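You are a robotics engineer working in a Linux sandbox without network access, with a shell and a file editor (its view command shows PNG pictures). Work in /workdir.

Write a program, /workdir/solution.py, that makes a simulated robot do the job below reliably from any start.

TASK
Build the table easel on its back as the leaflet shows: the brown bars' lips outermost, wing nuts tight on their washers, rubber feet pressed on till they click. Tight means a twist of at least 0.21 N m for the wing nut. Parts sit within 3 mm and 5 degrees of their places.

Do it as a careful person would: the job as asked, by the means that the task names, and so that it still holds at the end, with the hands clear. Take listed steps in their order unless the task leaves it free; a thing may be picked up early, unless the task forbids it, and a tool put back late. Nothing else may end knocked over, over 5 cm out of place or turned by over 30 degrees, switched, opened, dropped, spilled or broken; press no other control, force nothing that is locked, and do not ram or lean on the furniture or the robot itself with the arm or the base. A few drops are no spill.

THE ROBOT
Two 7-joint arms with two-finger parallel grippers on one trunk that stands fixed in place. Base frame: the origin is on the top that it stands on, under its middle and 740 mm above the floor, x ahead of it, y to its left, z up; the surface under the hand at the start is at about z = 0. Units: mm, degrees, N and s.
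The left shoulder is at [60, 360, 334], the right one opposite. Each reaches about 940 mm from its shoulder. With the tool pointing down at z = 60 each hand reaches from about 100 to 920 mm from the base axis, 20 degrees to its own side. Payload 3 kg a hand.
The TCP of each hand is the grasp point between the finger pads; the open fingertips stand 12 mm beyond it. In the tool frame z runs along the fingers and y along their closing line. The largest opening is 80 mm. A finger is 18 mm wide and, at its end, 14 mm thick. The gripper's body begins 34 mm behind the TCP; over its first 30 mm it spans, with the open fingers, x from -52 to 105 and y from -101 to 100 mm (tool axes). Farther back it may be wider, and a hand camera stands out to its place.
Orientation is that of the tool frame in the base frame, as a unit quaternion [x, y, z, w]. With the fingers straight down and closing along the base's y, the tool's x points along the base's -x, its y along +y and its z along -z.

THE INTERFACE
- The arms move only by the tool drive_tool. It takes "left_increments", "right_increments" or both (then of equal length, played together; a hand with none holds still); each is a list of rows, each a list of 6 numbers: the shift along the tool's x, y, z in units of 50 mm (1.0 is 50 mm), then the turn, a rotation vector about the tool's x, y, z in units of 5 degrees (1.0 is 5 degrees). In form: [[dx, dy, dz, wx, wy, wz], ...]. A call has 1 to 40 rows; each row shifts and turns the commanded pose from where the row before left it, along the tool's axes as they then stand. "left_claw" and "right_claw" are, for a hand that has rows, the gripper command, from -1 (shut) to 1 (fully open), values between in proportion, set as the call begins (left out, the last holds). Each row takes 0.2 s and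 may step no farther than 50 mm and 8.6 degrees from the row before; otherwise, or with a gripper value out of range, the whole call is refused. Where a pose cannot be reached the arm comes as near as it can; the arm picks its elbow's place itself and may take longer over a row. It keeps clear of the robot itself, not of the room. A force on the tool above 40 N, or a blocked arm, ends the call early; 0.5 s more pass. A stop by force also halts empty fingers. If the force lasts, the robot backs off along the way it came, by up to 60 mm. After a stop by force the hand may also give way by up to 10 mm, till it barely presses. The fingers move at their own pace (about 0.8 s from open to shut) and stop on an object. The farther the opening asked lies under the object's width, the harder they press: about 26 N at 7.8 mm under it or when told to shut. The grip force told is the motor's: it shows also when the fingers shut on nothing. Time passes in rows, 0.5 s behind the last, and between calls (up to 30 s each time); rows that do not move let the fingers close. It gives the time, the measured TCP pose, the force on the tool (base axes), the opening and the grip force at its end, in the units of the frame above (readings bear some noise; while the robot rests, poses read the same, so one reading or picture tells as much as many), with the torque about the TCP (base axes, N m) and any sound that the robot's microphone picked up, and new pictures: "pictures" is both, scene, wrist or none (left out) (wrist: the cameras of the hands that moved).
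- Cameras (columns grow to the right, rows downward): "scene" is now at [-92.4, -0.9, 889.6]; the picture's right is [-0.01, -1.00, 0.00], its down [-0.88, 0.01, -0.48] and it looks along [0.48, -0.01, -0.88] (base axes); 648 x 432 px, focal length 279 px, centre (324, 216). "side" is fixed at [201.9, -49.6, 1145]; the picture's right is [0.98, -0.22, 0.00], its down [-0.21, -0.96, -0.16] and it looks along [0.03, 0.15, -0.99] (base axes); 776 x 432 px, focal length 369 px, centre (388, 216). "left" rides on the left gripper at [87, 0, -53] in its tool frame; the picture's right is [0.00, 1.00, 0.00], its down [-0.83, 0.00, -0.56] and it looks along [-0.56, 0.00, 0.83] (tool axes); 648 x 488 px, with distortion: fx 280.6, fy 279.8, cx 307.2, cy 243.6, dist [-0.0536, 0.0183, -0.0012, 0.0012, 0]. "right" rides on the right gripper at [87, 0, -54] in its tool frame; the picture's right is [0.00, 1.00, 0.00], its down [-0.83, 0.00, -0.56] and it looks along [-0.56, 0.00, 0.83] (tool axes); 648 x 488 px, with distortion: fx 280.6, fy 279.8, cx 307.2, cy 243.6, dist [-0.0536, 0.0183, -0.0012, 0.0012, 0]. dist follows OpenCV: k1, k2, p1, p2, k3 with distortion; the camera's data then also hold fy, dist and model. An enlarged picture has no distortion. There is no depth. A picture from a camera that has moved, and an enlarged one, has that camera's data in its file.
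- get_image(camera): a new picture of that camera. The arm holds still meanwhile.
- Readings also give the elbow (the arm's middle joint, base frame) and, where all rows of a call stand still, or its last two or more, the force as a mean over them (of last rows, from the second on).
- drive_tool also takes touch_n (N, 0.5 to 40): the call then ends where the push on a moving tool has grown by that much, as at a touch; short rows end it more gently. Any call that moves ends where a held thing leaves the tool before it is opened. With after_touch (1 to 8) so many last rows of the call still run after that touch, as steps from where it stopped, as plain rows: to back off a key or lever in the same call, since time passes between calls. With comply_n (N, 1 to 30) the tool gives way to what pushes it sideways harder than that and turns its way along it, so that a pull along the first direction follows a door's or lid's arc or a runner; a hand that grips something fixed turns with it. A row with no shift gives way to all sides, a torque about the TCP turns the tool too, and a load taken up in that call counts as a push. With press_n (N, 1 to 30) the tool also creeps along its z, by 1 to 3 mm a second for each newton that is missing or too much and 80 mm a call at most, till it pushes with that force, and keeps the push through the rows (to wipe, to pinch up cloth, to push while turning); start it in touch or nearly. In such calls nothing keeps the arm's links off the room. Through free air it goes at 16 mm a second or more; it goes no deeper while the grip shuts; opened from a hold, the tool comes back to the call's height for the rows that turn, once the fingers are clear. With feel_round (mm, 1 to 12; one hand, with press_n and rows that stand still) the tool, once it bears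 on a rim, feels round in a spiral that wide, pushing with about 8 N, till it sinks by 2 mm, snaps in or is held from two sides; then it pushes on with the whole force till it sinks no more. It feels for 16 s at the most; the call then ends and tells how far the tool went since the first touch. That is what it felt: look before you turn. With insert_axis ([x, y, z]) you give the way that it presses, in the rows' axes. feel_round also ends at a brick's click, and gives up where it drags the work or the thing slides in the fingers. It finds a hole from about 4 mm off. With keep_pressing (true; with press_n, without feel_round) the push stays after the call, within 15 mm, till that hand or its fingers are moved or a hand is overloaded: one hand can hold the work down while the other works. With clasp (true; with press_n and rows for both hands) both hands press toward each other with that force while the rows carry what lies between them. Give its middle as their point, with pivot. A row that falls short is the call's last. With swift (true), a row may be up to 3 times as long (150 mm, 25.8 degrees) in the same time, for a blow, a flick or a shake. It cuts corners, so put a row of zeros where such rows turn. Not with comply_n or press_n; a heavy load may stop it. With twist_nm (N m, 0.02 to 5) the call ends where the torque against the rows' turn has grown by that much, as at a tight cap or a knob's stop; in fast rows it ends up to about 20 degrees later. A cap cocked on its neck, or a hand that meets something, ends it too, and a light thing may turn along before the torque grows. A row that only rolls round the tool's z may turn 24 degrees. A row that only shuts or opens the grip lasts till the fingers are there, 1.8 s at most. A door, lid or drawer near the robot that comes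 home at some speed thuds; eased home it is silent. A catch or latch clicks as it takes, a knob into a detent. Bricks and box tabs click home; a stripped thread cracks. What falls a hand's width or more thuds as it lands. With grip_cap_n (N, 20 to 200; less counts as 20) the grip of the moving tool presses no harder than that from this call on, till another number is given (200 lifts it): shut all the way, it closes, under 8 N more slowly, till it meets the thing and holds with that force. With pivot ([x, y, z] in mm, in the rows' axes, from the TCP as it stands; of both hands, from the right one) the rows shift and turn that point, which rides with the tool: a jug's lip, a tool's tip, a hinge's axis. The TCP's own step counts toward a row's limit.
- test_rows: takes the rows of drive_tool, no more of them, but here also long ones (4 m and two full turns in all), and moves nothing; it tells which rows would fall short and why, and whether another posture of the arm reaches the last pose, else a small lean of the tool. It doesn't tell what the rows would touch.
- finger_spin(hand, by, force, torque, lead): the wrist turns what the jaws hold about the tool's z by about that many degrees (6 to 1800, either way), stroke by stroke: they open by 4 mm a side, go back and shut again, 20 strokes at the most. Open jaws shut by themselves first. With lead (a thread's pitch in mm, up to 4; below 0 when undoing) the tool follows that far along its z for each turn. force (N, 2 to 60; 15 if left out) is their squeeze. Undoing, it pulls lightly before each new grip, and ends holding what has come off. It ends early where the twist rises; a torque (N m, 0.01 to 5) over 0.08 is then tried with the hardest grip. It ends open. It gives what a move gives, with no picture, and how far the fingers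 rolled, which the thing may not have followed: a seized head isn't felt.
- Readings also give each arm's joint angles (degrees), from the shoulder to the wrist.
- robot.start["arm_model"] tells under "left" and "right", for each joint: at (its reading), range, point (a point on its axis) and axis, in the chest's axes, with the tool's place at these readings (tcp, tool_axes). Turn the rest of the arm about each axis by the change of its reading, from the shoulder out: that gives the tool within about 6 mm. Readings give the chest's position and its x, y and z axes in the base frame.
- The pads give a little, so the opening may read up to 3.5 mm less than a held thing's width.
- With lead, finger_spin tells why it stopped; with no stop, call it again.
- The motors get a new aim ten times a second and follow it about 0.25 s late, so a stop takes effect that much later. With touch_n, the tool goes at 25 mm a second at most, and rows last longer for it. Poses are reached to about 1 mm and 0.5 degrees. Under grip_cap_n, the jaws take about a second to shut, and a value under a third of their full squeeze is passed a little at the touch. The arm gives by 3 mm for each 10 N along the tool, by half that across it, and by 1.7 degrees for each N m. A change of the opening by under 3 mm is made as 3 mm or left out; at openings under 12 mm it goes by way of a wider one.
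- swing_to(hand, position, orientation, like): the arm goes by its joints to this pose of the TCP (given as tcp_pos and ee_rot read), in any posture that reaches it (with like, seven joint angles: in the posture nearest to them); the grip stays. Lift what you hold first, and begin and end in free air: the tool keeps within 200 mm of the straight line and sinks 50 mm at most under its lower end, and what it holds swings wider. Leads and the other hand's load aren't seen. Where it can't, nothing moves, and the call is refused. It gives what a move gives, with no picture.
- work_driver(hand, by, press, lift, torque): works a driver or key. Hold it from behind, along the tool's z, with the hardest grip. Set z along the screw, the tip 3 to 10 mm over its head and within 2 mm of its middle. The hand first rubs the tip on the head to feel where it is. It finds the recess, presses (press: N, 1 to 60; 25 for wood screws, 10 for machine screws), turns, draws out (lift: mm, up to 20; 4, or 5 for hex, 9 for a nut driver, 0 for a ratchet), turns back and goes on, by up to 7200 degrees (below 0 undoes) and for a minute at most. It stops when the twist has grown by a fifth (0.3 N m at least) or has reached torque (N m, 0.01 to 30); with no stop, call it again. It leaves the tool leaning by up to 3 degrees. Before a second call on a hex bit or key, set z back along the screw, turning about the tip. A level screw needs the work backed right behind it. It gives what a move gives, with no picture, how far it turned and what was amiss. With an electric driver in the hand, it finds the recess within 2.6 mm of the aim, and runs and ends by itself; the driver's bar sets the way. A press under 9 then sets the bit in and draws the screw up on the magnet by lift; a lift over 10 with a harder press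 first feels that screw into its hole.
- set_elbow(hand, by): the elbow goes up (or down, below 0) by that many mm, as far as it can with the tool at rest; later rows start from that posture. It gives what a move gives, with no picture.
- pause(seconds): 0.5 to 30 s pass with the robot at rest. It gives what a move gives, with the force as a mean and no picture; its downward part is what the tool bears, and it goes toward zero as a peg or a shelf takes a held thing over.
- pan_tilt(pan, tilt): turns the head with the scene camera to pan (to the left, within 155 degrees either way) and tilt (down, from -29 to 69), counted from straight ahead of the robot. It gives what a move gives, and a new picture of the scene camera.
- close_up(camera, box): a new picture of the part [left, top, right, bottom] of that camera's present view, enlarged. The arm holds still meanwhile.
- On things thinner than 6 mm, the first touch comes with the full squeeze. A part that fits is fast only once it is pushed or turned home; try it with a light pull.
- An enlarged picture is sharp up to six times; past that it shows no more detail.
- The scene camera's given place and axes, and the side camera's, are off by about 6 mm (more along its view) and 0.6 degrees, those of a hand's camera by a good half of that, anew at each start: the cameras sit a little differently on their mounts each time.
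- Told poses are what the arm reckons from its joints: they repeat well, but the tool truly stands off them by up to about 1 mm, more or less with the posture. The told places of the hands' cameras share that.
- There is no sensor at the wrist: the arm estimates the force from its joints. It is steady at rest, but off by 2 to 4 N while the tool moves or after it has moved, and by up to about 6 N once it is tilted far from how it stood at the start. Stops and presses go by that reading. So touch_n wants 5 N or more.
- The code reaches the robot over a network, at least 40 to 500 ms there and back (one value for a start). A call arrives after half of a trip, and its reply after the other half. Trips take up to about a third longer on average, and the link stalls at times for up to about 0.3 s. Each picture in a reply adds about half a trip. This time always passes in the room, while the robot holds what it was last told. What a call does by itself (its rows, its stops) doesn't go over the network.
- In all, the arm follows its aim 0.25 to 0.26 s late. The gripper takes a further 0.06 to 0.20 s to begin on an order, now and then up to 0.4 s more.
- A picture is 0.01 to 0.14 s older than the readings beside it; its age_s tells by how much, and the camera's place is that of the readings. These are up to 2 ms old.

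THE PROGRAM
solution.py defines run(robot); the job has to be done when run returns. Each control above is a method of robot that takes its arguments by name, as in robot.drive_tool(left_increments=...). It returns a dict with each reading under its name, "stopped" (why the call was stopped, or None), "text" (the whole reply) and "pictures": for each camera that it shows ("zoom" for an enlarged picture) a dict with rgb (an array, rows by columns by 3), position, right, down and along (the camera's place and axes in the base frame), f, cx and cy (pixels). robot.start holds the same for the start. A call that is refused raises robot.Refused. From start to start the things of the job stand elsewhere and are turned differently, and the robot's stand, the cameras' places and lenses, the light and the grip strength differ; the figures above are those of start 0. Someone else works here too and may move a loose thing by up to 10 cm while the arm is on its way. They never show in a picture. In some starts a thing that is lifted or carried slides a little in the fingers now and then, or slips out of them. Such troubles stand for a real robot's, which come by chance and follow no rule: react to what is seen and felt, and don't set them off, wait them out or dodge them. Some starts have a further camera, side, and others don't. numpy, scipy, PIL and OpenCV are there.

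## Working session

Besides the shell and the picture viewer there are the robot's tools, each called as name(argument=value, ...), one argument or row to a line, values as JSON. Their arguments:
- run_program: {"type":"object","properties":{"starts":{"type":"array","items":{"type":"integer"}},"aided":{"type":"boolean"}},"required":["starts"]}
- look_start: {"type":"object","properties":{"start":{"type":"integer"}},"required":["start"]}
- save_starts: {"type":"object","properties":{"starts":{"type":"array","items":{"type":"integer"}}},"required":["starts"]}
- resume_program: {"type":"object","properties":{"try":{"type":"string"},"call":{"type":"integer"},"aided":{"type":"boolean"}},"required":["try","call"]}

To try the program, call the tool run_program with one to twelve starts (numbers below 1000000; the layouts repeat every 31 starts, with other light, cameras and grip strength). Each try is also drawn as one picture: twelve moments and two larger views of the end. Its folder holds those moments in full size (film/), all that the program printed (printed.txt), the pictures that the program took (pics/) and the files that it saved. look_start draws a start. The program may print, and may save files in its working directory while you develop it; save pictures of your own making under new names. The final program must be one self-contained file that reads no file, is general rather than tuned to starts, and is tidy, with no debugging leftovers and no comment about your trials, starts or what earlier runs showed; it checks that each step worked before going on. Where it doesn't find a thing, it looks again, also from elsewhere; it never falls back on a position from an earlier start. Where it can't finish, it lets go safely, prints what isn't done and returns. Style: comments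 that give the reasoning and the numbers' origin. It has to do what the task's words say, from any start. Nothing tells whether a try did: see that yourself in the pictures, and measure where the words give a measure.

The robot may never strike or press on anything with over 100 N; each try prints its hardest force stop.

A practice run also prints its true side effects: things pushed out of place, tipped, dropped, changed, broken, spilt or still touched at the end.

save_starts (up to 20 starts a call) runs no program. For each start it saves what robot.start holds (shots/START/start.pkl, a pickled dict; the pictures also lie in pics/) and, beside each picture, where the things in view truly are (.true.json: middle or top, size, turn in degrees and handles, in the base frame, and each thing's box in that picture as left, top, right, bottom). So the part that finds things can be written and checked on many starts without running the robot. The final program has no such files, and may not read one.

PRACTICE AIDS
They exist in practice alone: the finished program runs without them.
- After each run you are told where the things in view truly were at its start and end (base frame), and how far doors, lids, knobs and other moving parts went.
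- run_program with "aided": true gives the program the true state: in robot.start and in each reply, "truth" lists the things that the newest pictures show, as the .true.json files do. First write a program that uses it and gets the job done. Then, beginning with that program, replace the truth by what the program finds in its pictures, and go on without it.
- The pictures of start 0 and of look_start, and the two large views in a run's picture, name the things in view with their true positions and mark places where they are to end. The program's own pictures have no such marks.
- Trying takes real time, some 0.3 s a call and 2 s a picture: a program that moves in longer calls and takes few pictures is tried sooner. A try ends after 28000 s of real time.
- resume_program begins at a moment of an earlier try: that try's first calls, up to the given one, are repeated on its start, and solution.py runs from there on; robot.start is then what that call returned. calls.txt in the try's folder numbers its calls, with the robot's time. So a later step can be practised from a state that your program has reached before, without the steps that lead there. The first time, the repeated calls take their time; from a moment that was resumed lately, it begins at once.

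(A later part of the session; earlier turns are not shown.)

```bash
cd /workdir && cat src/g_bench.py
```

```text
# ---------------------------------------------------------------- what lies where

# Each hand surveys from 400 mm up, over the leaflets. Tilted by 27 degrees at x = 380, its camera sees the table
# from the robot's plinths to the wall; the second row of stations is for what the fingers or a leaflet hid.
STATIONS = [(380, {"left": (560, 330, 100), "right": (-130, -360, -590, -800)}),
            (540, {"right": (-245, -475, -705, -15), "left": (215, 445)})]
LIKELY = 0.55       # a lower score is not taken for a part
CELL = 4
GRID = np.dstack([*np.indices(MAP_SIZE // CELL), np.zeros(MAP_SIZE // CELL)]) * CELL + (*MAP_CORNER + CELL / 2, 0)
ROBOT_FEET = [lathe([(r + 2, 0), (r + 2, z + r)], shift(x, y)) for x, y, z, r in np.vstack([PLINTHS, POST[:2]])]


def footprint(solids, grow=0, size=GRID.shape[:2]):
    return stencil(size, [(corners[:, :2] - MAP_CORNER) / CELL - 0.5 for corners in solids], grow)


def chart(mat, parts):
    """The lasting obstacles, and the mask of the table, from the cells where the mat and where parts were seen."""
    labels, _ = ndimage.label(cv2.morphologyEx(mat, cv2.MORPH_OPEN, disc(4)))
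    wide = np.isin(labels, 1 + np.flatnonzero(np.bincount(labels.ravel())[1:] > 1500))
    table = stencil(mat.shape, [np.argwhere(wide)])
    far, left = GRID[table > 0].max(0)[:2]
    tall = [np.array([(-1, 0, 0, far)]), np.array([(0, -1, 0, left)])]      # the walls, a little beyond the mat

    # A leaflet is a rectangle without mat that has mat before it and beside it.
    covered, size = 1 - mat, (120, 150)
    origin = shift(*MAP_CORNER + (35 * CELL, 75 * CELL))
    for _ in range(3):
        found = []
        for yaw in range(-30, 31, 2):
            T = origin @ turn("z", yaw)
            inside = footprint([carry(T, TENT)], size=size)
            beside = footprint([carry(T, block(-14, 90, -224, 224, 0, 0))], size=size) > inside
            score, at = slide(np.pad(covered, ((0, 0), (0, 75)), constant_values=1), inside, beside)
            found.append((score, shift(*at * CELL) @ T))
        score, T = max(found, key=lambda find: find[0])
        note("tent", round(score, 2), T[:2, 3], heading(T[:, 0]))  #DBG
        if score < 0.68:
            break
        tall.append(ConvexHull(carry(T, TENT)).equations)
        covered[footprint([carry(T, TENT)], 3) > 0] = 0
    # Whatever else hides the mat, the robot's own feet aside, is taken to be about as high as it is wide.
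    clutter = covered & cv2.erode(table, disc(2)) & ~parts & ~footprint(ROBOT_FEET, 8)
    heights = np.zeros(mat.shape, np.uint8)
    for radius, height in ((0, 22), (4, 60), (7, 150), (23, 255)):
        heights[cv2.dilate(cv2.erode(clutter, disc(radius)), disc(1.4 * radius + 1)) > 0] = height
    return Space(heights.repeat(CELL, 0).repeat(CELL, 1), tall).plus(ROBOT_FEET), table.repeat(CELL, 0).repeat(CELL, 1)


class Part:
    def __init__(self, kind, shape, T, score=1.0):
        self.kind, self.shape, self.T, self.score = kind, shape, T, score

    def at(self, T):
        return Part(self.kind, self.shape, T, self.score)

    @property
    def middle(self):
        return carry(self.T, self.shape.middle)

    @property
    def solids(self):
        return self.shape.at(self.T)

    @property
    def rolled(self):
        """Whether this is a stick that does not lie on its broad side."""
        return self.kind in STICKS and abs(roll_of(self.T)) > 25

    @property
    def sure(self):
        """True parts score from 0.78, shiny ones from 0.68; a black paint pan scores up to 0.72 as a foot."""
        return self.score > (0.66 if self.kind in ("washer", "nut") else 0.76)


class Bench:
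    """What is known of the table: the lasting obstacles and the loose parts."""

    def __init__(self, link):
        self.arms = link.arms
        self.parts, self.kit = [], dict(KIT)    # kit counts what should lie about
        self.shapes = dict(SHAPES)              # the frame's grows as the easel is built
        self.table, self.board_way = None, np.zeros(2)
        self.mat_seen, self.parts_seen = np.zeros((2, *GRID.shape[:2]), np.uint8)
        # Till the first survey, anything ahead may be as tall as a leaflet.
        self.room = Space().plus([np.array(block(350, 850, -1100, 1100, 0, 255))])

    def of_kind(self, kind):
        return [part for part in self.parts if part.kind == kind]

    def lacks(self, kind):
        return sum(part.sure for part in self.of_kind(kind)) < self.kit.get(kind, 0)

    def solids(self, without=()):
        return [solid for part in self.parts if part not in without for solid in part.solids]

    def space(self, *without):
        return self.room.plus(self.solids(without))

    def on_table(self, points):
        cells = np.clip((points[:, :2] - MAP_CORNER).astype(int), 0, MAP_SIZE - 1)
        return self.table[cells[:, 0], cells[:, 1]].all()

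    def supports(self, view, point, kind):
        """Where a small part that shows at this point may rest: on its perch, on the board or on the mat."""
        def at(level):
            return view.ground(view.project(point), level + SHAPES[kind].middle[2]) - (0, 0, SHAPES[kind].middle[2])

        if kind not in ("washer", "nut", "foot"):
            return [np.r_[point[:2], 0]]
        for board in self.of_kind("board"):
            if kind == "washer" and norm(carry(board.T, PERCHES) - at(PERCH_TOP)).min() < 10:
                return [at(PERCH_TOP)]
            beyond = (abs(carry(inv(board.T), at(BOARD_TOP))[:2]) - (100, 70)).max()
            if beyond < 12:
                return [at(BOARD_TOP)] + [at(0)] * int(beyond > -12)
        return [at(0)]

    def make_out(self, view, shapes, point, reach, others):
        """The Part of one of these shapes that a close view shows near point, among the other parts; or None."""
        view.known = [solid for part in others if part.kind in WOOD for solid in part.solids]
        beds = Space().plus([solid for part in others for solid, ink in zip(part.solids, part.shape.inks) if ink in ("wood", "board")], 0)
        seen = max((identify(view, shapes, rest, reach, beds) for rest in self.supports(view, point, next(iter(shapes)))),
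                   key=lambda seen: seen.score)
        tag(view, "clue", kinds=list(shapes), point=point, reach=reach, kind=seen.kind, T0=seen.T, T1=seen.T, score=seen.score, count=len(self.shapes["frame"].solids))  #DBG
        note("seen", list(shapes), np.round(point), round(reach), seen.kind, round(seen.score, 2), *([] if seen.T is None else [round(lean(seen.T)), seen.T[:3, 3], round(heading(seen.T[:, 2]))]), level=1 if seen.score > 0.4 else 2)  #DBG
        if seen.score < LIKELY:
            return None
        T = seen.T
        if seen.kind == "board":
            # The board's outline is the same end for end; the washers show on which side the perches are.
            def washers(T):
                spots = carry(T, PERCHES[:, None] + [(6, 0, 1.6), (-6, 0, 1.6)])
                return sample(view.inked("grey"), view.project(spots)).sum() + 0.3 * T[:2, 0] @ self.board_way
            T = max((T, T @ turn("z", 180)), key=washers)
            self.board_way = T[:2, 0]
        elif seen.kind == "washer":
            T = flat(*T[:3, 3], heading(self.board_way))
        return Part(seen.kind, self.shapes[seen.kind], T, seen.score)

    def candidates(self, ink, radius, least):
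        """The shapes, by kind, that a blob of this ink and radius may show at least this share of."""
        return {kind: shape for kind, shape in self.shapes.items()
                if shape.colour == ink and (self.lacks(kind) or kind == "foot")
                and (least if kind in STICKS else 0.45) < radius / shape.radius < (2.2 if kind in WOOD else 1.9)}

    def scan(self, arm, within, least):
        """Take in the whole view, and look closely at each unknown blob within that far to the side."""
        view, tried = arm.look(), []
        if arm.mat is None:
            arm.mat = view.mat = mat_colour(view.rgb)
            if arm.mat is None:
                return
        tag(view, "station")  #DBG
        for _ in range(40):
            sure = [part for part in self.parts if part.sure]
            for ink, blob in clues(view, [solid for part in sure if part.kind != "board" for solid in part.solids]):
                outline = view.ground(np.argwhere(blob)[:, ::-1], 10)
                centre, radius = cv2.minEnclosingCircle(outline[:, :2].astype(np.float32))
                # The height of a small part is not known before the board is.
                shapes = self.candidates(ink, radius, least) if ink in ("board", "wood") or least < 0.5 or not self.lacks("board") else None
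                if shapes and abs(centre[1] - view.T[1, 3]) < within and all(norm(np.subtract(centre, c)) > 3 for c in tried):
                    break
            else:
                break
            tried.append(centre)
            unseen = max(max(shape.radius for shape in shapes.values()) - radius, 0)
            close = arm.look((*centre, 10), radius + 15 + unseen)
            close.blob = outline
            part = self.make_out(close, shapes, (*centre, 10), 8 + max(radius / 2, unseen), sure)
            if part:
                rivals = [other for other in self.parts if other.shape.colour == part.shape.colour
                          and norm(other.middle - part.middle) < max(10, 0 if other.sure else part.shape.radius / 3)]
                if all(part.score > other.score for other in rivals):
                    self.parts = [other for other in self.parts if other not in rivals] + [part]
        pixels = view.project(GRID)
        green = cv2.erode(view.inked("mat") * (1 - view.paint(view.hiders, 4)), disc(1))
        self.mat_seen |= (sample(green, pixels) > 0.5) & view.inside(pixels)
        self.parts_seen |= footprint([solid for part in self.parts if part.sure for solid in part.solids], 4)

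    def survey(self):
        """Look over the whole table afresh, till the kit is complete."""
        space = self.space()
        self.parts, self.mat_seen[:], self.parts_seen[:] = [], 0, 0
        for arm in self.arms.values():
            arm.go(at_least(arm.aim, 400))
        for row, (x, stations) in enumerate(STATIONS):
            for hand, y in [(hand, y) for hand in stations for y in stations[hand]]:
                # Stations at the right end are left out where no mat has been seen so far out.
                on_table = y > -500 or self.mat_seen[GRID[..., 1] < y + 100].sum() > 100
                plan = on_table and (row == 0 or any(map(self.lacks, KIT))) and space.plan(hand, [down((x, y, 400), 180, 27)])
                if plan:
                    arm = self.arms[hand]
                    arm.travel(space, plan)
                    if arm.mount is MOUNT:
                        arm.calibrate()
                    self.scan(arm, 260, 0.25 if row else 0.5)
            self.room, self.table = chart(self.mat_seen, self.parts_seen | footprint(self.solids(), 4))
            space = self.space()
            if not any(map(self.lacks, KIT)):
                break

    def search(self, point):
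        """Look again at everything within 150 mm of this point from above, with an empty hand, and from elsewhere if need be."""
        space = self.space()
        hands = sorted((hand for hand in HANDS if self.arms[hand].load is None), key=lambda hand: norm(SHOULDER[hand] - point))
        stale = [part for part in self.parts if norm((part.middle - point)[:2]) < 150]
        for ahead, aside in ((60, 0), (130, 110), (130, -110)):
            poses = [down((x, point[1] + aside, z), 180, 27) for z in (260, 330, 400) for x in (point[0] + ahead, 380)]
            plan = next(filter(None, (space.plan(hand, [T]) for T in poses for hand in hands)), None)
            if plan:
                arm = self.arms[plan.hand]
                arm.travel(space, plan)
                arm.grip(80)
                self.parts = [part for part in self.parts if part not in stale]
                self.scan(arm, 400, 0.25)
                if not any(self.lacks(kind) for kind in KIT if kind not in [arm.load.kind for arm in self.arms.values() if arm.load]):
                    break
        self.room, self.table = chart(self.mat_seen, self.parts_seen | footprint(self.solids(), 4))

    def measure(self, arm, part, view=None):
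        """Look again where a part lies. Raises Trouble if it is gone."""
        view, seen = view or arm.look(part.middle, part.shape.radius + 15), None
        if part.kind in WOOD:
            T, support = refine(view, part.shape, part.T, np.array([10, 10, 0, 0, 0, 3.0]))
            seen = Part(part.kind, part.shape, T, max(part.score, 0.8)) if support > (0.56 if part.kind == "frame" else 0.7) else None
            tag(view, "locate", kind=part.kind, T0=part.T, T1=T, score=support, count=len(part.shape.solids))  #DBG
            note("locate", part.kind, "%.2f" % support, carry(T, part.shape.middle) - part.middle)  #DBG
        others = [other for other in self.parts if other is not part and other.sure]
        seen = seen or self.make_out(view, {part.kind: part.shape}, part.middle, 15, others)
        if not seen or (part.kind == "foot" and not seen.sure):
            self.parts.remove(part)
            raise Trouble(f"the {part.kind} was not where it had been", part.middle)
        part.T, part.score = seen.T, seen.score

    def locate(self, arm, part, view=None):
        """As measure, and raises Trouble if the plans made for the part are void."""
        before = part.at(part.T)
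        self.measure(arm, part, view)
        if norm(part.middle - before.middle) > 15 or abs(lean(part.T) - lean(before.T)) > 20:
            raise Trouble(f"the {part.kind} had been moved")
```

```bash
cd /workdir && cat src/d_view.py
```

```text
# ---------------------------------------------------------------- pictures

def ramp(value, low, high):
    return np.clip((value - low) / (high - low), 0, 1)


def disc(radius):
    return cv2.getStructuringElement(cv2.MORPH_ELLIPSE, (2 * int(radius) + 1,) * 2)


def stencil(shape, outlines, grow=0):
    """A mask with the hull of each set of (row, column) points filled in."""
    mask = np.zeros(shape, np.uint8)
    for points in outlines:
        hull = cv2.convexHull((np.clip(points[:, ::-1], -1e4, 1e4) * 8).round().astype(np.int32))
        cv2.fillConvexPoly(mask, hull, 1, shift=3)
    return cv2.dilate(mask, disc(grow)) if grow else mask


def sample(image, pixels):
    grid = np.asarray(pixels, np.float32).reshape(len(pixels), -1, 2)
    found = cv2.remap(np.asarray(image, np.float32), grid, None, cv2.INTER_LINEAR, borderMode=cv2.BORDER_REPLICATE)
    return found.reshape(np.shape(pixels)[:-1] + image.shape[2:])


def tints(rgb):
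    """Red and blue against green, as logarithms, so that shade does not change them."""
    log = np.log(rgb + 8.0)
    return log[..., 0] - log[..., 1], log[..., 2] - log[..., 1], log[..., 1]


def mat_colour(rgb):
    """The tints of the green mat in this camera: the yardstick for its colour cast."""
    red, blue, light = tints(cv2.blur(rgb, (5, 5)).astype(np.float32))
    green = (red + blue < -0.15) & (red < -0.04) & (blue < 0.03)
    if green.mean() < 0.03:
        return None
    return np.array([np.median(tint[green]) for tint in (red, blue, light)])


MOUNT = shift(86.65, 0, -53) @ turn("y", -34.18) @ turn("z", 90)       # where a hand's camera is told to sit


class View:
    """An enlarged picture from a hand's camera, with the camera's pose and the hand that hides part of it."""

    def __init__(self, picture, tcp, opening, mount, mat, load):
        self.rgb = picture["rgb"][..., :3].astype(np.float32)
        self.size = np.array(self.rgb.shape[1::-1])
        # The camera's data count from a pixel's corner, OpenCV from its middle.
        self.f, self.centre = picture["f"], np.array([picture["cx"], picture["cy"]]) - 0.5
        # The camera's axes are given in more digits than the tool's; its place strays from the tool's by 1 mm.
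        self.tool = shift(*tcp)
        axes = np.c_[picture["right"], picture["down"], picture["along"]]
        self.tool[:3, :3] = Rotation.from_matrix(axes @ MOUNT[:3, :3].T).as_matrix()
        self.T, self.opening, self.mat = self.tool @ mount, opening, mat
        self.hide(load)
        self.known, self.blob = [], None    # what else is known to lie there; points on the table that outline what is sought
        self.inked = lru_cache(None)(lambda name: self.ink(cv2.GaussianBlur(self.rgb, (0, 0), 0.8), name))

    def hide(self, load):
        """Say what the hand holds, if that counts as in the way."""
        self.hiders = [carry(self.tool, solid) for solid in hand_solids(self.opening) + (load.solids if load else [])]

    def project(self, points):
        p = carry(inv(self.T), points)
        return p[..., :2] / np.maximum(p[..., 2:], 1) * self.f + self.centre

    def ground(self, pixels, z):
        """Where the rays through these pixels meet the level z."""
        slope = (np.asarray(pixels, float) - self.centre) / self.f
        rays = np.concatenate([slope, np.ones_like(slope[..., :1])], -1) @ self.T[:3, :3].T
        return self.T[:3, 3] + rays * (z - self.T[2, 3]) / np.minimum(rays[..., 2:], -1e-3)

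    def inside(self, pixels, margin=2):
        return ((pixels >= margin) & (pixels <= self.size - 1 - margin)).all(-1)

    def ink(self, rgb, name):
        """How surely (0 to 1) each colour is of this kind, judged against the mat's."""
        red, blue, light = (tint - base for tint, base in zip(tints(rgb), self.mat))
        warmth = red - blue
        if name in ("wood", "brass"):       # both have far more red than blue, but brass is yellower
            yellow = ramp(-red - blue, -0.12, 0.08)
            return ramp(warmth, 0.25, 0.45) * (yellow if name == "brass" else 1 - yellow)
        if name == "warm":                  # brass from afar, blurred with the blue board
            return ramp(warmth, 0.1, 0.3)
        if name == "mat":
            return ramp(-red, -0.2, -0.1) * ramp(-abs(blue), -0.25, -0.15)
        if name == "board":
            return ramp(-warmth, 0.2, 0.35)
        if name == "black":
            return ramp(red, 0.06, 0.16) * ramp(-abs(warmth - 0.05), -0.32, -0.2) * ramp(-light, 0.1, 0.35)
        # Steel is neutral, and brighter than the mat unless it mirrors the hand; "grey" allows for that.
        neutral = ramp(red, 0.02, 0.12) * ramp(-abs(warmth), -0.32, -0.2)
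        return neutral * (ramp(light, -0.1, 0.15) if name == "steel" else ramp(light, -0.9, -0.6))

    def paint(self, solids, grow=0):
        """The mask of these convex solids (corners in the base frame)."""
        return stencil(self.size[::-1], [self.project(corners)[:, ::-1] for corners in solids], grow)


def hidden(eye, points, faces):
    """Which points lie behind or within the convex solid with these faces, as seen from eye."""
    at_eye = faces[:, :3] @ eye + faces[:, 3]
    rate = (points - eye) @ faces[:, :3].T
    with np.errstate(divide="ignore", invalid="ignore"):
        crossing = -at_eye / rate
    enters = np.where(rate < 0, crossing, 0).max(1)
    leaves = np.where(rate > 0, crossing, 1).min(1)
    return np.minimum(leaves, 1) > enters


def find_edges(view, shape, T, reach):
    """Look across each visible edge of the shape at T, up to reach mm either way.

    Gives the numbers of the shape's points, the pixels where their edges were found, the edges' normals in the
    picture, the mm for each pixel there, and a weight from 0 to 1 for each find.
    """
    eye = carry(inv(T), view.T[:3, 3])
    sight = eye - shape.point
    front_a, front_b = (sight * shape.face_a).sum(1) > 0, (sight * shape.face_b).sum(1) > 0
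    ring = shape.solid < 0
    # Besides the outline, a flat top shows against its own flanks, which get less light.
    crease = shape.brim & front_a & front_b
    keep = np.flatnonzero(np.where(ring, front_a, front_a != front_b) | crease)
    points = carry(T, shape.point[keep])
    pixels = view.project(points)
    scale = carry(inv(view.T), points)[:, 2] / view.f
    seen = view.inside(pixels, 4) & (scale > 0)
    for index, faces in enumerate(shape.faces):
        own = (shape.solid[keep] == index) | (ring[keep] & (index == 0))
        seen &= own | ~hidden(eye, shape.point[keep], faces + (0, 0, 0, -0.15))
    for corners in view.hiders:
        seen &= ~hidden(view.T[:3, 3], points, ConvexHull(corners).equations)
    keep, points, pixels, scale = keep[seen], points[seen], pixels[seen], scale[seen]
    if len(keep) < 3:
        return keep[:0], pixels[:0], pixels[:0], scale[:0], scale[:0]
    along = view.project(points + 0.1 * shape.along[keep] @ T[:3, :3].T) - pixels
    along /= norm(along)[:, None] + 1e-9
    normal = along[:, ::-1] * (1, -1)
    level = (ring | shape.brim)[keep]
    outward = np.where(level[:, None], shape.face_b[keep], shape.face_a[keep] + shape.face_b[keep])
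    outward = view.project(points + 0.1 * outward @ T[:3, :3].T) - pixels
    normal *= np.sign((normal * outward).sum(1) + 1e-12)[:, None]

    stride = np.maximum(reach / scale / 12, 0.6)[:, None]
    steps = np.arange(-15, 16)
    lines = pixels[:, None] + (steps * stride)[..., None] * normal[:, None]
    profile = sum(sample(view.rgb, lines + k * (stride * along)[:, None]) for k in (-1.2, 0, 1.2)) / 3
    before, after = profile[:, :-6], profile[:, 6:]
    contrast = norm(profile[:, 4:-2] - profile[:, 2:-4]) / (norm(profile[:, 3:-3]) + 60)
    # The part's own colour should end at its edge; a hole is darker than what surrounds it.
    darker = np.log((before.sum(-1) + 30) / (after.sum(-1) + 30))
    right_way = np.full(contrast.shape, 0.5)
    for ink in set(shape.ink[keep]) - {"rim"}:
        rows = shape.ink[keep] == ink
        if ink == "hole":
            right_way[rows] = ramp(np.where(ring[keep][rows, None], darker[rows], -darker[rows]), 0, 0.3)
        elif ink == "pale":
            right_way[rows] = view.ink(before[rows], "wood") * np.maximum(ramp(darker[rows], 0, 0.3), 1 - view.ink(after[rows], "wood"))
        else:
            own = view.ink(before[rows], ink)
            ends = np.maximum(own - view.ink(after[rows], ink), 0) * ~crease[keep][rows, None]
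            right_way[rows] = np.maximum(ends, own * ramp(darker[rows], 0, 0.4) * shape.brim[keep][rows, None])
    distance = abs(steps[3:-3]) * stride * scale[:, None] / np.maximum(reach, 1.5 * scale[:, None])
    merit = np.sqrt(contrast) * (0.1 + right_way) * np.exp(-distance ** 2 / 2) * (distance <= 1.01)
    rows = np.arange(len(keep))
    best = np.clip(merit.argmax(1), 1, merit.shape[1] - 2)
    for _ in range(2):
        best = np.clip(best - 1 + contrast[rows[:, None], best[:, None] + (-1, 0, 1)].argmax(1), 1, merit.shape[1] - 2)
    low, mid, high = (contrast[rows, best + k] for k in (-1, 0, 1))
    offset = steps[3:-3][best] + np.clip((high - low) / np.maximum(2 * (2 * mid - low - high), 1e-6), -0.5, 0.5)
    weight = ramp(mid, 0.015, 0.06) * (0.1 + 0.9 * ramp(right_way[rows, best], 0, 0.5))
    return keep, pixels + offset[:, None] * stride * normal, normal, scale, weight


ON_TABLE = np.array([30, 30, 0, 0, 0, 30.0])


def fit(view, shape, T, give=ON_TABLE, reaches=(5, 3, 1.5, 0.8), axes=np.eye(3)):
    """Move the shape from T till its edges lie on the picture's.

    give: how far it may be off along and about the axes (mm, degrees; 0 holds it).
    Gives the pose, and the share of its visible edges that were found in place.
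    """
    start, change = T, np.zeros(6)
    pivot = shift(*T[:3, 3])
    pivot[:3, :3] = axes

    def moved(v):
        return pivot @ twist(v) @ inv(pivot) @ start

    for reach in reaches:
        seen, found, normal, scale, weight = find_edges(view, shape, T, reach)
        if len(seen) < 8:
            return T, 0.0

        def miss(v):
            return ((view.project(carry(moved(v), shape.point[seen])) - found) * normal).sum(1) * scale

        error = miss(change)
        slope = np.stack([(miss(change + 0.01 * unit) - error) / 0.01 * size if size else 0 * error
                          for unit, size in zip(np.eye(6), give)], 1)
        now = np.divide(change, give, out=np.zeros(6), where=np.array(give) > 0)
        step = np.zeros(6)
        for width in (1.0, 0.6, 0.4, 0.4):
            # Neighbouring edge points err alike, so each counts as uncertain by 0.4 mm.
            trust = weight / (1 + ((error + slope @ step) / np.maximum(width * reach / 2, scale / 2)) ** 2) ** 2 / 0.4 ** 2
            step = -np.linalg.solve((slope.T * trust) @ slope + np.eye(6), (slope.T * trust) @ error + now)
        change = change + step * give
        T = moved(change)
    in_place = ramp(weight, 0, 0.6) * (abs(error + slope @ step) < np.maximum(0.6, 1.1 * scale))
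    # A stick's long sides fit wherever it is along its length, so its ends and holes have to fit as well.
    across = shape.slender & (abs(shape.along[seen, 0]) < 0.75)
    return T, float(min(in_place.mean(), in_place[across].mean() + 0.15 if across.sum() > 5 else 1))


# Straight edges of the pad at +y that its camera sees, as (one end, other end, way out of the pad), with
# y counted from the gripping face: two borders with the finger's white shell, and the pad's two ends.
PAD_EDGES = np.array([[(8.6, 9.65, 9), (9, 9.5, -4), (0, 1, 0)], [(7, 8.1, -5.7), (-7, 8.1, -5.7), (0, 1, 0)],
                      [(7.9, 2, 10.67), (7.9, 6.5, 10.67), (0, 0, 1)], [(-8.8, 2, -5.17), (-8.8, 6, -5.25), (0, 0, -1)]])


def seat_camera(views):
    """How a hand's camera truly sits, from pictures of its own pads; and the share of their edges found."""
    def edges(view):
        lines = PAD_EDGES + np.outer((1, 1, 0), (0, view.opening / 2, 0))
        a, b, out = np.concatenate([lines, lines * (1, -1, 1)]).repeat(8, 0).transpose(1, 0, 2)
        points = a + (b - a) * np.resize(np.linspace(0, 1, 8), len(a))[:, None]
        return [carry(inv(MOUNT), p) for p in (points, points + 0.01 * (b - a), points + out)]

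    def pixels(view, points):
        return points[..., :2] / points[..., 2:] * view.f + view.centre

    # First the shift that has dark within the edges and light beyond them.
    ticks = np.arange(-9, 9.1, 0.75)
    trials = np.array(list(itertools.product(ticks, ticks, 2 * ticks)))
    points, _, out = (p[::2] - trials[:, None] for p in edges(views[0]))
    light = np.log(views[0].rgb.sum(-1) + 30)
    step = sample(light, pixels(views[0], out)) - sample(light, pixels(views[0], 2 * points - out))
    change = np.r_[trials[np.minimum(step, 0.6).mean(1).argmax()], 0, 0, 0]
    for reach in (2, 1.2, 0.8):
        finds, weights = [], []
        for view in views:
            points = edges(view)
            at, along, out = (pixels(view, carry(inv(twist(change)), p)) for p in points)
            normal = (along - at)[:, ::-1] * (1, -1) / norm(along - at)[:, None]
            normal *= np.sign((normal * (out - at)).sum(1))[:, None]
            scale = points[0][:, 2:] / view.f
            steps = np.linspace(-reach, reach, 25) / scale
            profile = sample(view.rgb, at[:, None] + steps[..., None] * normal[:, None]).sum(-1)
            rise = ndimage.gaussian_filter1d(profile, 1.2, order=1, mode="nearest")
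            peak = np.maximum(rise - 0.6 * rise.max(1, keepdims=True), 1e-9)
            found = at + ((peak * steps).sum(1) / peak.sum(1))[:, None] * normal
            finds.append((view, points[0], found, normal * scale))
            weights.append(ramp(rise.max(1) * 12 / reach, 20, 60) * view.inside(at, 5))

        def misses(v):
            return np.array([((pixels(view, carry(inv(twist(v)), points)) - found) * normal).sum(1)
                             for view, points, found, normal in finds])

        # The camera may be off by several mm but only 0.25 degrees; an edge point is sure to 0.25 mm.
        change = least_squares(lambda v: np.r_[(misses(v) * weights).ravel() / 0.25, v / (9, 9, 9, 0.25, 0.25, 0.25)],
                               change, loss="soft_l1").x
    return MOUNT @ twist(change), float(np.mean((abs(misses(change)) < 0.25) & (np.array(weights) > 0.3)))


def slide(image, inside, beside, blind=0):
    """Where the mask inside best covers the image's ink while the mask beside stays off it: score, cell.

    A blind cell counts as a fair match on both sides, so that what is seen decides.
    """
    within, around = image * (1 - blind) + 0.6 * blind, image * (1 - blind) + 0.05 * blind
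    kernel = np.dstack([inside / max(inside.sum(), 1), beside / -max(float(beside.sum()), 1)])
    scores = cv2.matchTemplate(np.dstack([within, around]).astype(np.float32), kernel.astype(np.float32), cv2.TM_CCORR)
    return float(scores.max()), np.array(np.unravel_index(scores.argmax(), scores.shape))


def spot(view, shape, poses, reach):
    """Slide the shape's outline, in each pose, up to reach mm over the table. Gives (score, pose) for each."""
    level = carry(poses[0], shape.corners)[:, 2].mean()
    shadows = np.array([view.ground(view.project(carry(T, shape.corners)), level)[:, :2] for T in poses])
    low, high = shadows.min((0, 1)), shadows.max((0, 1))
    cell = max((high - low).max() / 80, reach / 100)
    size, spare = ((high - low) / cell).astype(int) + 10, int(reach / cell)
    grid = np.dstack([*np.indices(size + 2 * spare) - 5 - spare, np.zeros(size + 2 * spare)]) * cell + (*low, level)
    pixels = view.project(grid)
    width = (int(np.clip(np.median(norm(pixels[1:] - pixels[:-1])), 1, 15)),) * 2
    image = sample(cv2.blur(view.inked(shape.colour), width), pixels)
    blind = (~view.inside(pixels) | (sample(view.paint(view.hiders), pixels) > 0)).astype(np.float32)
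    if shape.colour == "wood":      # an end may lie under the robot's white plinth, behind a leaflet or on other wood
        blind = np.maximum(blind, sample(np.maximum(cv2.blur(view.inked("steel"), width), view.paint(view.known)), pixels))
    if view.blob is not None:       # a neighbour of the same colour counts for less
        image *= 0.55 + 0.45 * stencil(image.shape, [(view.blob[:, :2] - grid[0, 0, :2]) / cell], 4 / cell)
    found = []
    for T, shadow in zip(poses, shadows):
        inside = stencil(size, np.split((shadow - low) / cell + 5, np.cumsum([len(s) for s in shape.solids])[:-1]))
        score, at = slide(image, inside, cv2.dilate(inside, disc(3)) - inside, blind)
        found.append((score, shift(*(at - spare) * cell) @ T))
    return found


def bedded(shape, T, beds):
    """A stick's pose once it has settled on the map of heights beds, where its middle is lowest."""
    way = flat(*carry(T, shape.middle)[:2], 0, heading(T[:, 0]))
    x = np.linspace(-1, 1, 60) * (shape.radius - 8)
    under = beds.height(carry(way, np.outer(x, (1, 0, 0))))
    rise, pitch = min(((under + np.tan(np.radians(pitch)) * x).max() + abs(pitch) / 100, pitch) for pitch in np.arange(-20, 20.1, 0.5))
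    return way @ shift(z=rise) @ turn("y", pitch) @ shape.resting(turn("x", roll_of(T)))


def refine(view, shape, T, give):
    """As fit, from a rough pose; a stick is tried from three places along its length, and may lean if it is off the mat."""
    size = min(shape.radius / 8, 5)
    if shape.slender and carry(T, shape.middle)[2] > carry(shape.resting(turn("x", roll_of(T))), shape.middle)[2] + 1:
        give = give + (0, 0, 2, 1, 1, 0)
    return max((fit(view, shape, T @ shift(x), give, (size, size * 0.6, size * 0.4, 0.7))
                for x in ((0, -6, 6) if shape.slender else (0,))), key=lambda fitted: fitted[1])


Sighting = namedtuple("Sighting", "score kind T")


def identify(view, shapes, point, reach, beds):
    """Which of the shapes (by kind) best explains the picture near point (on what it rests on), and how it lies.

    The score is 1 for a flawless match.
    """
    best = Sighting(0, None, None)
    for rank, (kind, shape) in itertools.product(range(4), shapes.items()):
        if rank >= len(RESTS[kind]) or (rank and kind in WOOD and best.score > 0.76):
            continue
        rest = shape.resting(RESTS[kind][rank])
        round_ = kind in ("washer", "foot") and lean(rest) % 180 < 1
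        yaws = np.arange(0, 360, 360 if round_ else 3 if shape.radius > 40 else 10)
        found = spot(view, shape, [flat(*point, yaw) @ rest for yaw in yaws], reach)
        scores = np.array([score for score, _ in found])
        # Many parts have nearly the same outline end for end; their edges and holes decide.
        for index in {scores.argmax(), (scores - (abs(wrap(yaws - yaws[scores.argmax()])) < 150)).argmax()}:
            outline, T = found[index]
            if outline > max(0.35, 2 * best.score - 1):
                for _ in range(2 * shape.slender):
                    if abs(bedded(shape, T, beds) - T).max() > 0.5:
                        outline, T = spot(view, shape, [bedded(shape, T, beds)], 20)[0]
                T, support = refine(view, shape, T, ON_TABLE * (1, 1, 1, 1, 1, not round_))
                note("   try", kind, round(lean(rest)), "%.2f %.2f" % (outline, support), level=2)  #DBG
                best = max(best, Sighting((outline + support) / 2, kind, T), key=lambda s: s.score)
    return best


CLUE_INKS = {"board": "board", "wood": "wood", "brass": "warm", "black": "black", "grey": "steel"}


def clues(view, known):
    """Blobs of a part's colour on the mat or the board, other than these solids: (colour, mask), largest first."""
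    masked = view.paint(known, 3) | view.paint(view.hiders, 4)
    ground = np.maximum(view.inked("mat"), view.inked("board"))
    found = []
    for ink in CLUE_INKS:
        mask = cv2.morphologyEx((view.inked(CLUE_INKS[ink]) > 0.5) * (1 - masked), cv2.MORPH_OPEN, disc(1))
        labels, _ = ndimage.label(mask, np.ones((3, 3)))
        for index in np.flatnonzero(np.bincount(labels.ravel())[1:] >= 14) + 1:
            blob = (labels == index).astype(np.uint8)
            around = (cv2.dilate(blob, disc(5)) > cv2.dilate(blob, disc(2))) & (masked == 0)
            if around.any() and ground[around].mean() > 0.55:
                found.append((ink, blob))
    return sorted(found, key=lambda clue: -int(clue[1].sum()))
```

```bash
cd /workdir && cat dbg.py ex/log.py lg sp sh.py ed.py; ls runs | tail -30
```

```text
import pickle,glob,json,os,time
exec(''.join(open(f).read() for f in sorted(glob.glob('src/*.py'))))
np.set_printoptions(precision=2,suppress=True,linewidth=200)
def overlay(view,items,k=1,reach=1.0):
    im=cv2.resize(view.rgb.astype(np.uint8)[...,::-1].copy(),None,fx=k,fy=k,interpolation=cv2.INTER_CUBIC)
    for shape,T in items:
        P,found,n,sc,w=find_edges(view,shape,T,reach); P=shape.point[P]
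        for p,f,ww in zip(view.project(carry(T,P)),found,w):
            cv2.circle(im,tuple(((p+.5)*k*8-4).astype(int)),8,(0,0,255) if ww>.3 else (255,0,255),-1,cv2.LINE_AA,3)
    return im
def grid(ims,cols,out='pics/a.png',w=None):
    if w: ims=[cv2.resize(i,(w,w*3//4),interpolation=cv2.INTER_AREA) for i in ims]
    ims=list(ims)
    while len(ims)%cols: ims.append(ims[0]*0)
    cv2.imwrite(out,np.vstack([np.hstack(ims[i:i+cols]) for i in range(0,len(ims),cols)]))


LEVEL=1
def note(*a,level=1):
    if level<=LEVEL: print(*a)
def tag(*a,**k): pass
@lru_cache(None)
def pic_index(folder):
    ns=[int(l.split()[0]) for l in open(folder+'/spy.txt') if ' close_up ' in l[:30] and 'REFUSED' not in l]
    return dict(zip(ns,sorted(glob.glob(folder+'/pics/*_zoom.png'),key=lambda f:int(os.path.basename(f).split('_')[0]))))
def pic_of(d,folder):
    return pic_index(folder)[d['n']]
KIND={'frame':'frame','leg':'leg','mast':'mast','ledge':'ledge','bar':'bar','washer':'washer','nut':'nut','foot':'foot','board':'board'}
def true_parts(s):
    import lay
    return [(t['name'].split()[-1],np.array(t['centre']),t['yaw'],t['tilt']) for t in lay.truth(s%31) if t['name'].split()[-1] in KIND]
def view_of(d,folder):
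    v=View.__new__(View); v.rgb=cv2.imread(pic_of(d,folder))[...,::-1].astype(np.float32); v.size=np.array(v.rgb.shape[1::-1])
    for k in ('tool','T','opening','mat','f','centre'): setattr(v,k,d[k])
    v.hiders=[carry(v.tool,s) for s in hand_solids(v.opening)]; v.inked=lru_cache(None)(lambda name: v.ink(cv2.GaussianBlur(v.rgb,(0,0),0.8),name)); v.d=d; v.hiders=d.get('hiders',v.hiders); v.known=d.get('known',[]); v.blob=d.get('blob')
    return v
def load(run,s):
    folder='runs/%03d_start%d'%(run,s); c=pickle.load(open(folder+'/views.pkl','rb')); c['folder']=folder; return c
def old_views(s):
    c=pickle.load(open(f'runs/023_start{s}/cap.pkl','rb')); FX=pickle.load(open('seat023.pkl','rb')); out=[]
    for d in c['survey']:
        T=d['told']; pic=dict(rgb=d['rgb'],f=d['f'][0],cx=d['centre'][0]+.5,cy=d['centre'][1]+.5,right=T[:3,0],down=T[:3,1],along=T[:3,2])
        v=View(pic,d['tool'][:3,3],d['opening'],MOUNT@FX[s,d['hand']],None); v.who=d['hand']; out.append(v)
    for v in out: v.mat=mat_colour([u for u in out if u.who==v.who][-1].rgb)
    return out

import pickle,time,traceback
np.set_printoptions(precision=2,suppress=True,linewidth=200)
LOG=open('log.txt','w'); VIEWS=[]; STATE=dict(n=0,t=0,truth=[],level=1)
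def note(*a,level=1):
    if level<=STATE['level']: print('%d %.0f'%(STATE['n'],STATE['t']),*a,file=LOG,flush=True)
def tag(view,name,**k):
    VIEWS.append(dict(name=name,n=view.n,tool=view.tool,T=view.T,opening=view.opening,mat=view.mat,f=view.f,centre=view.centre,hiders=list(view.hiders),known=view.known,blob=view.blob,**k))
_init=View.__init__
def _new(self,*a): _init(self,*a); self.n=STATE['n']
View.__init__=_new
class Spy:
    def __init__(s,r): s.r=r; s.start=r.start; s.Refused=r.Refused; s.f=open('spy.txt','w'); STATE['truth']+=r.start.get('truth',[])
    def __getattr__(s,name):
        def f(**k):
            short={a:('%dx'%len(b) if 'increments' in a else np.round(b,2).tolist() if isinstance(b,(list,float)) else b) for a,b in k.items()}
            try: r=getattr(s.r,name)(**k)
            except s.r.Refused as e:
                STATE['n']+=1; print(STATE['n'],name,short,'REFUSED',e,file=s.f,flush=True); raise
            STATE['n']+=1; STATE['t']=r.get('t',STATE['t']); STATE['truth']+=r.get('truth',[])
            h=[h for h in HANDS if any(h in str(x) for x in list(k)+[k.get('hand'),k.get('camera')])]
            extra=[l for l in r['text'].split('\n') if not l.startswith(('left_','right_','t:','chest','head pan'))]
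            print(STATE['n'],'%.1f'%STATE['t'],name,short,*['| %s p%s F%s M%s o%s q%s'%(x[0],r.get(x+'_tcp_pos'),r.get(x+'_force'),r.get(x+'_wrist_torque'),r.get(x+'_opening'),np.round(r.get(x+'_joint angles',[])).astype(int).tolist()) for x in h],' / '.join(extra)[:400] if name!='close_up' else '',file=s.f,flush=True)
            return r
        return f
_sv=Bench.survey
def _survey(self):
    _sv(self)
    if 'extra' not in STATE: STATE['extra']=dict(parts=[(p.kind,p.T.copy(),p.score) for p in self.parts],heights=self.room.heights[::4,::4].copy(),tall=self.room.tall,table=self.table[::4,::4].copy())
Bench.survey=_survey
_run=globals().get('run')
def run(robot):
    t=time.process_time()
    try: (globals().get('main') or _run)(Spy(robot))
    except Exception: note(traceback.format_exc())
    note('END cpu %.0f'%(time.process_time()-t))
    pickle.dump(dict(views=VIEWS,truth=STATE['truth'],extra=STATE.get('extra')),open('views.pkl','wb')); print('\n'*3000)
#!/bin/bash
# lg RUN START from to [width]
awk -v a=$3 -v b=$4 '$1>=a && $1<=b' runs/$1_start$2/log.txt | grep -v " tent \|calibrate\| stroke .* None " | sed -e 's/  */ /g; s/\[ /[/g; s/ \]/]/g; s/\. / /g; s/\.\]/]/g; s/stopped in row.*measured one/STOP/; s/\(\.[0-9][0-9]\)[0-9]*/\1/g' | cut -c1-${5:-150}
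#!/bin/bash
# sp RUN START from to [width]
awk -v a=$3 -v b=$4 '$1>=a && $1<=b' runs/$1_start$2/spy.txt | sed -e "s/_increments//; s/drive_tool //; s/'//g; s/the commanded pose is now the measured one//; s/[a-z]* joints allow a turn about the tools z of: \[[^]]*\]//; s/, /,/g; s/\.0\([],]\)/\1/g" | cut -c1-${5:-230}
# python sh.py RUN START n1 n2 ... : tagged views with the fitted edges (red) ; -0 prefix shows the expected pose
from dbg import *
import sys
c=load(int(sys.argv[1]),int(sys.argv[2])); ims=[]
for a in sys.argv[3:]:
    if a.startswith('w='): continue
    n=int(a.strip('er')); D=[d for d in c['views'] if d['n']==n]; d=D[0]; v=view_of(d,c['folder']); items=[]
    for d in D:
        if 'kind' in d and 'r' not in a:
            T=d['T0'] if 'e' in a or d['T1'] is None else d['T1']
            sh=SHAPES[d['kind']] if d['kind']!='frame' else [easel(k) for k in range(20) if len(easel(k).solids)==d['count']][0]
            items.append((sh,T))
    im=overlay(v,items); cv2.putText(im,'%s %s %.2f'%(a,d['name'],d.get('score',0)),(8,28),0,.9,(0,255,255),2); ims.append(im)
w=[int(a[2:]) for a in sys.argv if a.startswith('w=')]
grid(ims,min(len(ims),3 if len(ims)!=4 else 2),w=w[0] if w else 480)
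def sub(p,*pairs):
    p='src/'+p if '/' not in p else p
    s=open(p).read()
    for a,b in zip(pairs[::2],pairs[1::2]):
        assert s.count(a)==1,(p,a,s.count(a)); s=s.replace(a,b)
    open(p,'w').write(s)
def cut(p,a,b,new):
    p='src/'+p if '/' not in p else p
    s=open(p).read(); assert s.count(a)==1,(a,s.count(a)); i=s.index(a); j=s.index(b,i) if b else len(s); open(p,'w').write(s[:i]+new+s[j:])
032_start156
032_start159
032_start160
032_start161
032_start162
032_start163
032_start164
032_start167
032_start169
032_start176
032_start178
033_start179
033_start180
033_start181
033_start182
033_start183
033_start184
033_start185
034_start187
034_start191
034_start192
034_start194
034_start196
034_start198
034_start199
034_start200
034_start201
034_start205
034_start211
034_start214
```

```bash
cd /workdir && for k in washer nut foot; do echo $k; grep -h "in hand $k" runs/034_*/log.txt | awk '{print $NF}' | sort -n | tr '\n' ' '; echo; done; grep -A6 "fetch washer" runs/034_*/log.txt | grep "fetch washer" | awk '{print}' | sed 's/  */ /g' | grep -v " 17\.\| 18\." | cut -c1-150; grep -h TROUBLE runs/034_*/log.txt | cut -d' ' -f4- | sort | uniq -c | sort -rn | head -40
```

```text
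washer
0.63 0.69 0.72 0.77 0.84 0.86 0.86 0.87 0.87 0.88 0.88 0.88 0.90 0.90 0.90 0.91 0.91 0.91 0.91 0.91 0.91 0.92 0.92 0.92 0.92 0.92 0.92 0.92 0.93 0.93 0.93 0.93 0.93 0.94 0.94 0.94 0.94 0.95 0.95 0.95 0.95 0.95 0.95 0.95 0.96 0.96 0.96 0.96 0.96 0.96 0.97 0.97 0.97 0.97 0.97 0.98 0.98 0.98 0.98 0.99 1.00 1.00 1.00 1.00 1.00 
nut
0.27 0.29 0.31 0.32 0.36 0.36 0.36 0.38 0.40 0.45 0.46 0.49 0.52 0.53 0.62 0.63 0.64 0.70 0.70 0.72 0.72 0.72 0.72 0.73 0.74 0.74 0.74 0.75 0.75 0.75 0.76 0.77 0.77 0.78 0.80 0.82 0.84 0.87 0.87 0.88 0.89 0.91 0.91 0.91 
foot
0.63 0.69 0.69 0.73 0.83 0.91 0.95 0.98 
runs/034_start191/log.txt:356 510 fetch washer 2 right [215.3 159.33 0.8 ] costs 0.0 0.3 0.2
runs/034_start211/log.txt:375 666 fetch washer 2 right [286.27 222.97 0.8 ] costs 0.0 0.3 0.3
     18 the left arm fell short or met something
     16 the frame was not where it had been
     14 the right arm fell short or met something
     13 no place was found for the easel
     11 no frame is to be seen
      8 the foot had been moved
      7 the left arm found no way
      7 a part slipped out of the fingers
      5 the fingers did not close on the part as they should
      4 the nut 3 was not made out on its stud
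      4 the nut 1 would not go over its stud
      3 the nut lies otherwise than it seemed
      2 the washer was not where it had been
      2 the nut had been moved
      2 the foot 2 has slid too far in the fingers
      2 something was in the fingers' way
      2 no foot could be reached
      1 the top bar has slid too far in the fingers
      1 the nut 3 is not on its stud
      1 the nut 1 is not on its stud
      1 the mast would not go over its pins
      1 the mast was not where it had been
      1 the mast did not stay in its place
      1 the leg was not where it had been
      1 the ledge lies otherwise than it seemed
      1 the frame lies otherwise than it seemed
      1 the frame does not sit in the fingers as it should
      1 the foot 1 has slid too far in the fingers
      1 the first leg would not go over its pins
```

```bash
cd /workdir && grep "in hand nut" runs/034_*/log.txt | sed 's/  */ /g; s/runs.034_start//; s/.log.txt//' | cut -c1-110 | awk '$NF<0.66'; ./lg 034 191 350 385
```

```text
187:719 1451 in hand nut [ 0.14 0. 0.01 -0.05 0.16 -0.95] 0.31
191:682 1119 in hand nut [ 7.14 -0.06 2.27 0.05 -15.02 -0.69] 0.64
191:737 1206 in hand nut [ 0.16 0.22 0. -0.54 0.1 -1.82] 0.46
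191:749 1233 in hand nut [-2.88 0.02 -2.47 0.29 17.46 2.35] 0.62
214:546 790 in hand nut [ 0.57 -0.47 0.03 1.01 1.54 2.54] 0.63
214:620 927 in hand nut [-0.49 0.09 0.03 -0.07 -0.13 1.93] 0.36
214:636 956 in hand nut [-1.15 0.11 0.13 -0.11 -0.06 2.02] 0.36
214:736 1159 in hand nut [ 0.9 0.13 -0.09 0.07 0.29 1.78] 0.27
214:819 1336 in hand nut [ 0.75 -0.09 0.05 0.07 -0.42 -2.98] 0.45
214:835 1365 in hand nut [ 0.96 -0.19 0.07 0.31 -0.33 -2.58] 0.38
214:851 1395 in hand nut [ 1.22 -0.16 0.1 0.14 -0.85 -2.95] 0.40
214:920 1526 in hand nut [ -0.17 -0.14 -2.65 0.14 -12.21 -0.25] 0.49
214:938 1558 in hand nut [-0.01 -0.14 -0.06 0.01 2.74 -1.07] 0.53
214:954 1587 in hand nut [ 0.17 -0.08 -0.05 -0. 1.81 -1.29] 0.52
214:1020 1715 in hand nut [ 0.53 -0.1 -0.05 0.13 -1.09 -5.24] 0.32
214:1036 1745 in hand nut [ 0.22 -0.41 -0.02 0.1 -0.29 -4.1 ] 0.29
214:1052 1774 in hand nut [-0.78 -0.7 0.04 0.39 0.49 -2.37] 0.36
352 506 set down washer [0.2 -0.76 0.3]
356 510 seen ['washer'] [215 160 1] 15 washer 0.88 0 [215.3 159.33 0] 0
356 510 STEP washer 2
356 510 fetch washer 2 right [215.3 159.33 0.8] costs 0.0 0.3 0.2
365 528 seen ['washer'] [215 159 1] 15 washer 0.74 0 [215.45 159.42 -0] 0
369 534 grip 15.8 13.5 20.5 [-0.15 -0.62 0.7]
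373 544 in hand washer [0.02 -0.11 -2.8 0.1 -3.08 -0] 0.91
376 547 stud [0.12 -0.21] 0.86
379 551 depth 3.57 12.0
380 553 depth 3.77 12.0
381 558 felt [1.98 -1.54 9.27]
382 558 in hand washer [-0 0.05 -0 0.02 -1.12 0] 0.63
```

```bash
cd /workdir && ./lg 034 187 700 735; echo; ./lg 034 214 520 680; python sh.py 34 214 546 620 736 819 920 1020 w=400; cp pics/a.png pics/b.png; python sh.py 34 187 719 719r w=400
```

```text
704 1423 set down nut [-0.59 0.27 -0.3]
708 1428 seen ['nut'] [397 -183 9] 15 nut 0.84 0 [398.92 -183.01 -0] 0
708 1428 fetch nut 4 right [398.92 -183.01 8.85] costs 2.0 1.9 0.3
712 1438 seen ['nut'] [399 -183 9] 15 nut 0.79 0 [400.44 -183.6 -0] 0
715 1444 grip 10.8 8.5 15.5 [0.56 0.1 0.6]
719 1451 in hand nut [0.14 0 0.01 -0.05 0.16 -0.95] 0.31
720 1451 stud [-0.07 1.16] 0.89
726 1462 depth -0.40 4.39
727 1479 felt [5.45 -3.82 3.6]
731 1484 on stud nut 4 [-2.28 -0.07 0.28 0 0 167.1] 0.83
731 1484 STEP tightening nut 4

521 751 in hand washer [0.23 0.04 0.07 -0.12 -1.07 -0] 0.98
522 751 stud [-0.4 -0.36] 0.95
529 761 depth 8.30 7.47
531 762 in hand washer [0.23 0.02 0.06 -0.08 -0.81 0] 0.90
535 766 on stud washer 4 [-0.09 -0.02 0.63 0 0 0] 1.00
535 766 STEP nut 1
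535 766 fetch nut 1 left [127.95 -140.21 8.85] costs 0.0 0.4 0.2
539 776 seen ['nut'] [128 -140 9] 15 nut 0.86 0 [131.24 -140.66 -0] 0
542 780 grip 12.5 8.5 15.5 [-0.54 0.26 -0.7]
546 790 in hand nut [0.57 -0.47 0.03 1.01 1.54 2.54] 0.63
547 790 stud [0.41 -0.76] 0.73
550 794 depth 2.30 4.39
551 795 depth 1.10 4.39
552 812 felt [5.71 0.02 2.3]
553 814 TROUBLE a part slipped out of the fingers
561 828 seen ['frame'] [291 44 10] 101 frame 0.78 0 [289.79 41.44 0] 0
563 828 seen ['foot'] [258 -19 10] 15 foot 0.44 87 [255.07 -24.26 8.05] 2
564 828 seen ['foot'] [271 -128 10] 13 foot 0.96 0 [270.04 -128.79 0] 0
571 833 seen ['foot'] [381 -248 10] 14 foot 0.91 87 [370.63 -245.31 8.05] -3
572 833 seen ['nut'] [386 -191 10] 14 nut 0.8 0 [379.27 -187.16 0] 0
572 833 STEP nut 1
572 833 fetch nut 1 left [366.93 -180.46 11.35] costs 1.1 0.4 0.3
577 849 seen ['nut'] [367 -180 11] 15 nut 0.62 0 [379.84 -186.64 -0] 0
577 849 TROUBLE the nut had been moved
577 849 STEP nut 1
577 849 fetch nut 1 left [379.27 -187.16 8.85] costs 0.0 0.2 0.3
581 854 seen ['nut'] [379 -187 9] 15 nut 0.88 0 [381.94 -186.4 -0] 0
584 858 grip 12.5 8.5 15.5 [0.66 0.2 -0.7]
588 862 in hand nut [0.19 -0.2 0.13 -0.2 4.14 -0.27] 0.82
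589 862 stud [-0.69 -1.35] 0.50
590 862 locate frame 0.84 [1.58 0.2 0]
591 862 stud [0.48 -0.37] 0.50
592 862 locate frame 0.84 [0.01 -0.02 0]
599 871 depth -8.70 4.39
600 888 felt [-2.44 -4.08 -8.5]
604 897 in hand nut [-0.83 -0.07 0.24 -0.14 2.54 -0.38] 0.77
605 897 stud [1.29 -0.38] 0.37
606 897 locate frame 0.66 [-1.7 5.62 0]
607 897 stud [-0.36 -0.78] 0.51
608 897 locate frame 0.66 [0 0.16 0]
615 906 depth -2.70 4.39
616 923 felt [5.2 -2.29 -2.6]
620 927 in hand nut [-0.49 0.09 0.03 -0.07 -0.13 1.93] 0.36
621 927 stud [-0.77 0.52] 0.48
622 927 locate frame 0.68 [-5.87 2.35 0]
623 927 stud [-0.26 -0.61] 0.46
624 927 locate frame 0.66 [0.04 0.12 0]
631 935 depth -2.70 4.39
632 952 felt [5.56 -2.13 -2.5]
636 956 in hand nut [-1.15 0.11 0.13 -0.11 -0.06 2.02] 0.36
637 956 stud [-0.82 -0.2] 0.51
638 956 locate frame 0.64 [-6.28 1.09 0]
639 956 stud [-0.07 -0.32] 0.44
640 956 locate frame 0.64 [0 0.06 0]
643 960 depth -2.70 4.39
644 976 felt [-1.48 -5.58 -2.2]
645 978 TROUBLE the nut 1 would not go over its stud
649 985 set down nut [0.62 0.09 -0.9]
653 989 seen ['nut'] [312 -114 9] 15 nut 0.85 0 [310.16 -115.37 -0] 0
653 989 STEP nut 1
653 989 move frame right [275 80 0] 180.0 
658 1025 locate frame 0.50 [0.35 2.88 0]
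658 1025 seen ['frame'] [278 62 29] 15 frame 0.67 0 [279.03 55.33 0] 0
661 1030 grip 21.8 18.5 25.5 [-0.03 0.04 -0.3]
663 1031 in hand frame [1.37 -0.61 -0.13 -0.34 -4.07 -0.05] 0.28
663 1031 TROUBLE the frame does not sit in the fingers as it should
671 1046 seen ['frame'] [278 55 10] 101 frame 0.75 0 [279.66 57.48 0] 0
680 1050 seen ['frame'] [275 51 10] 101 frame 0.71 0 [279.76 57.92 0] 0
```

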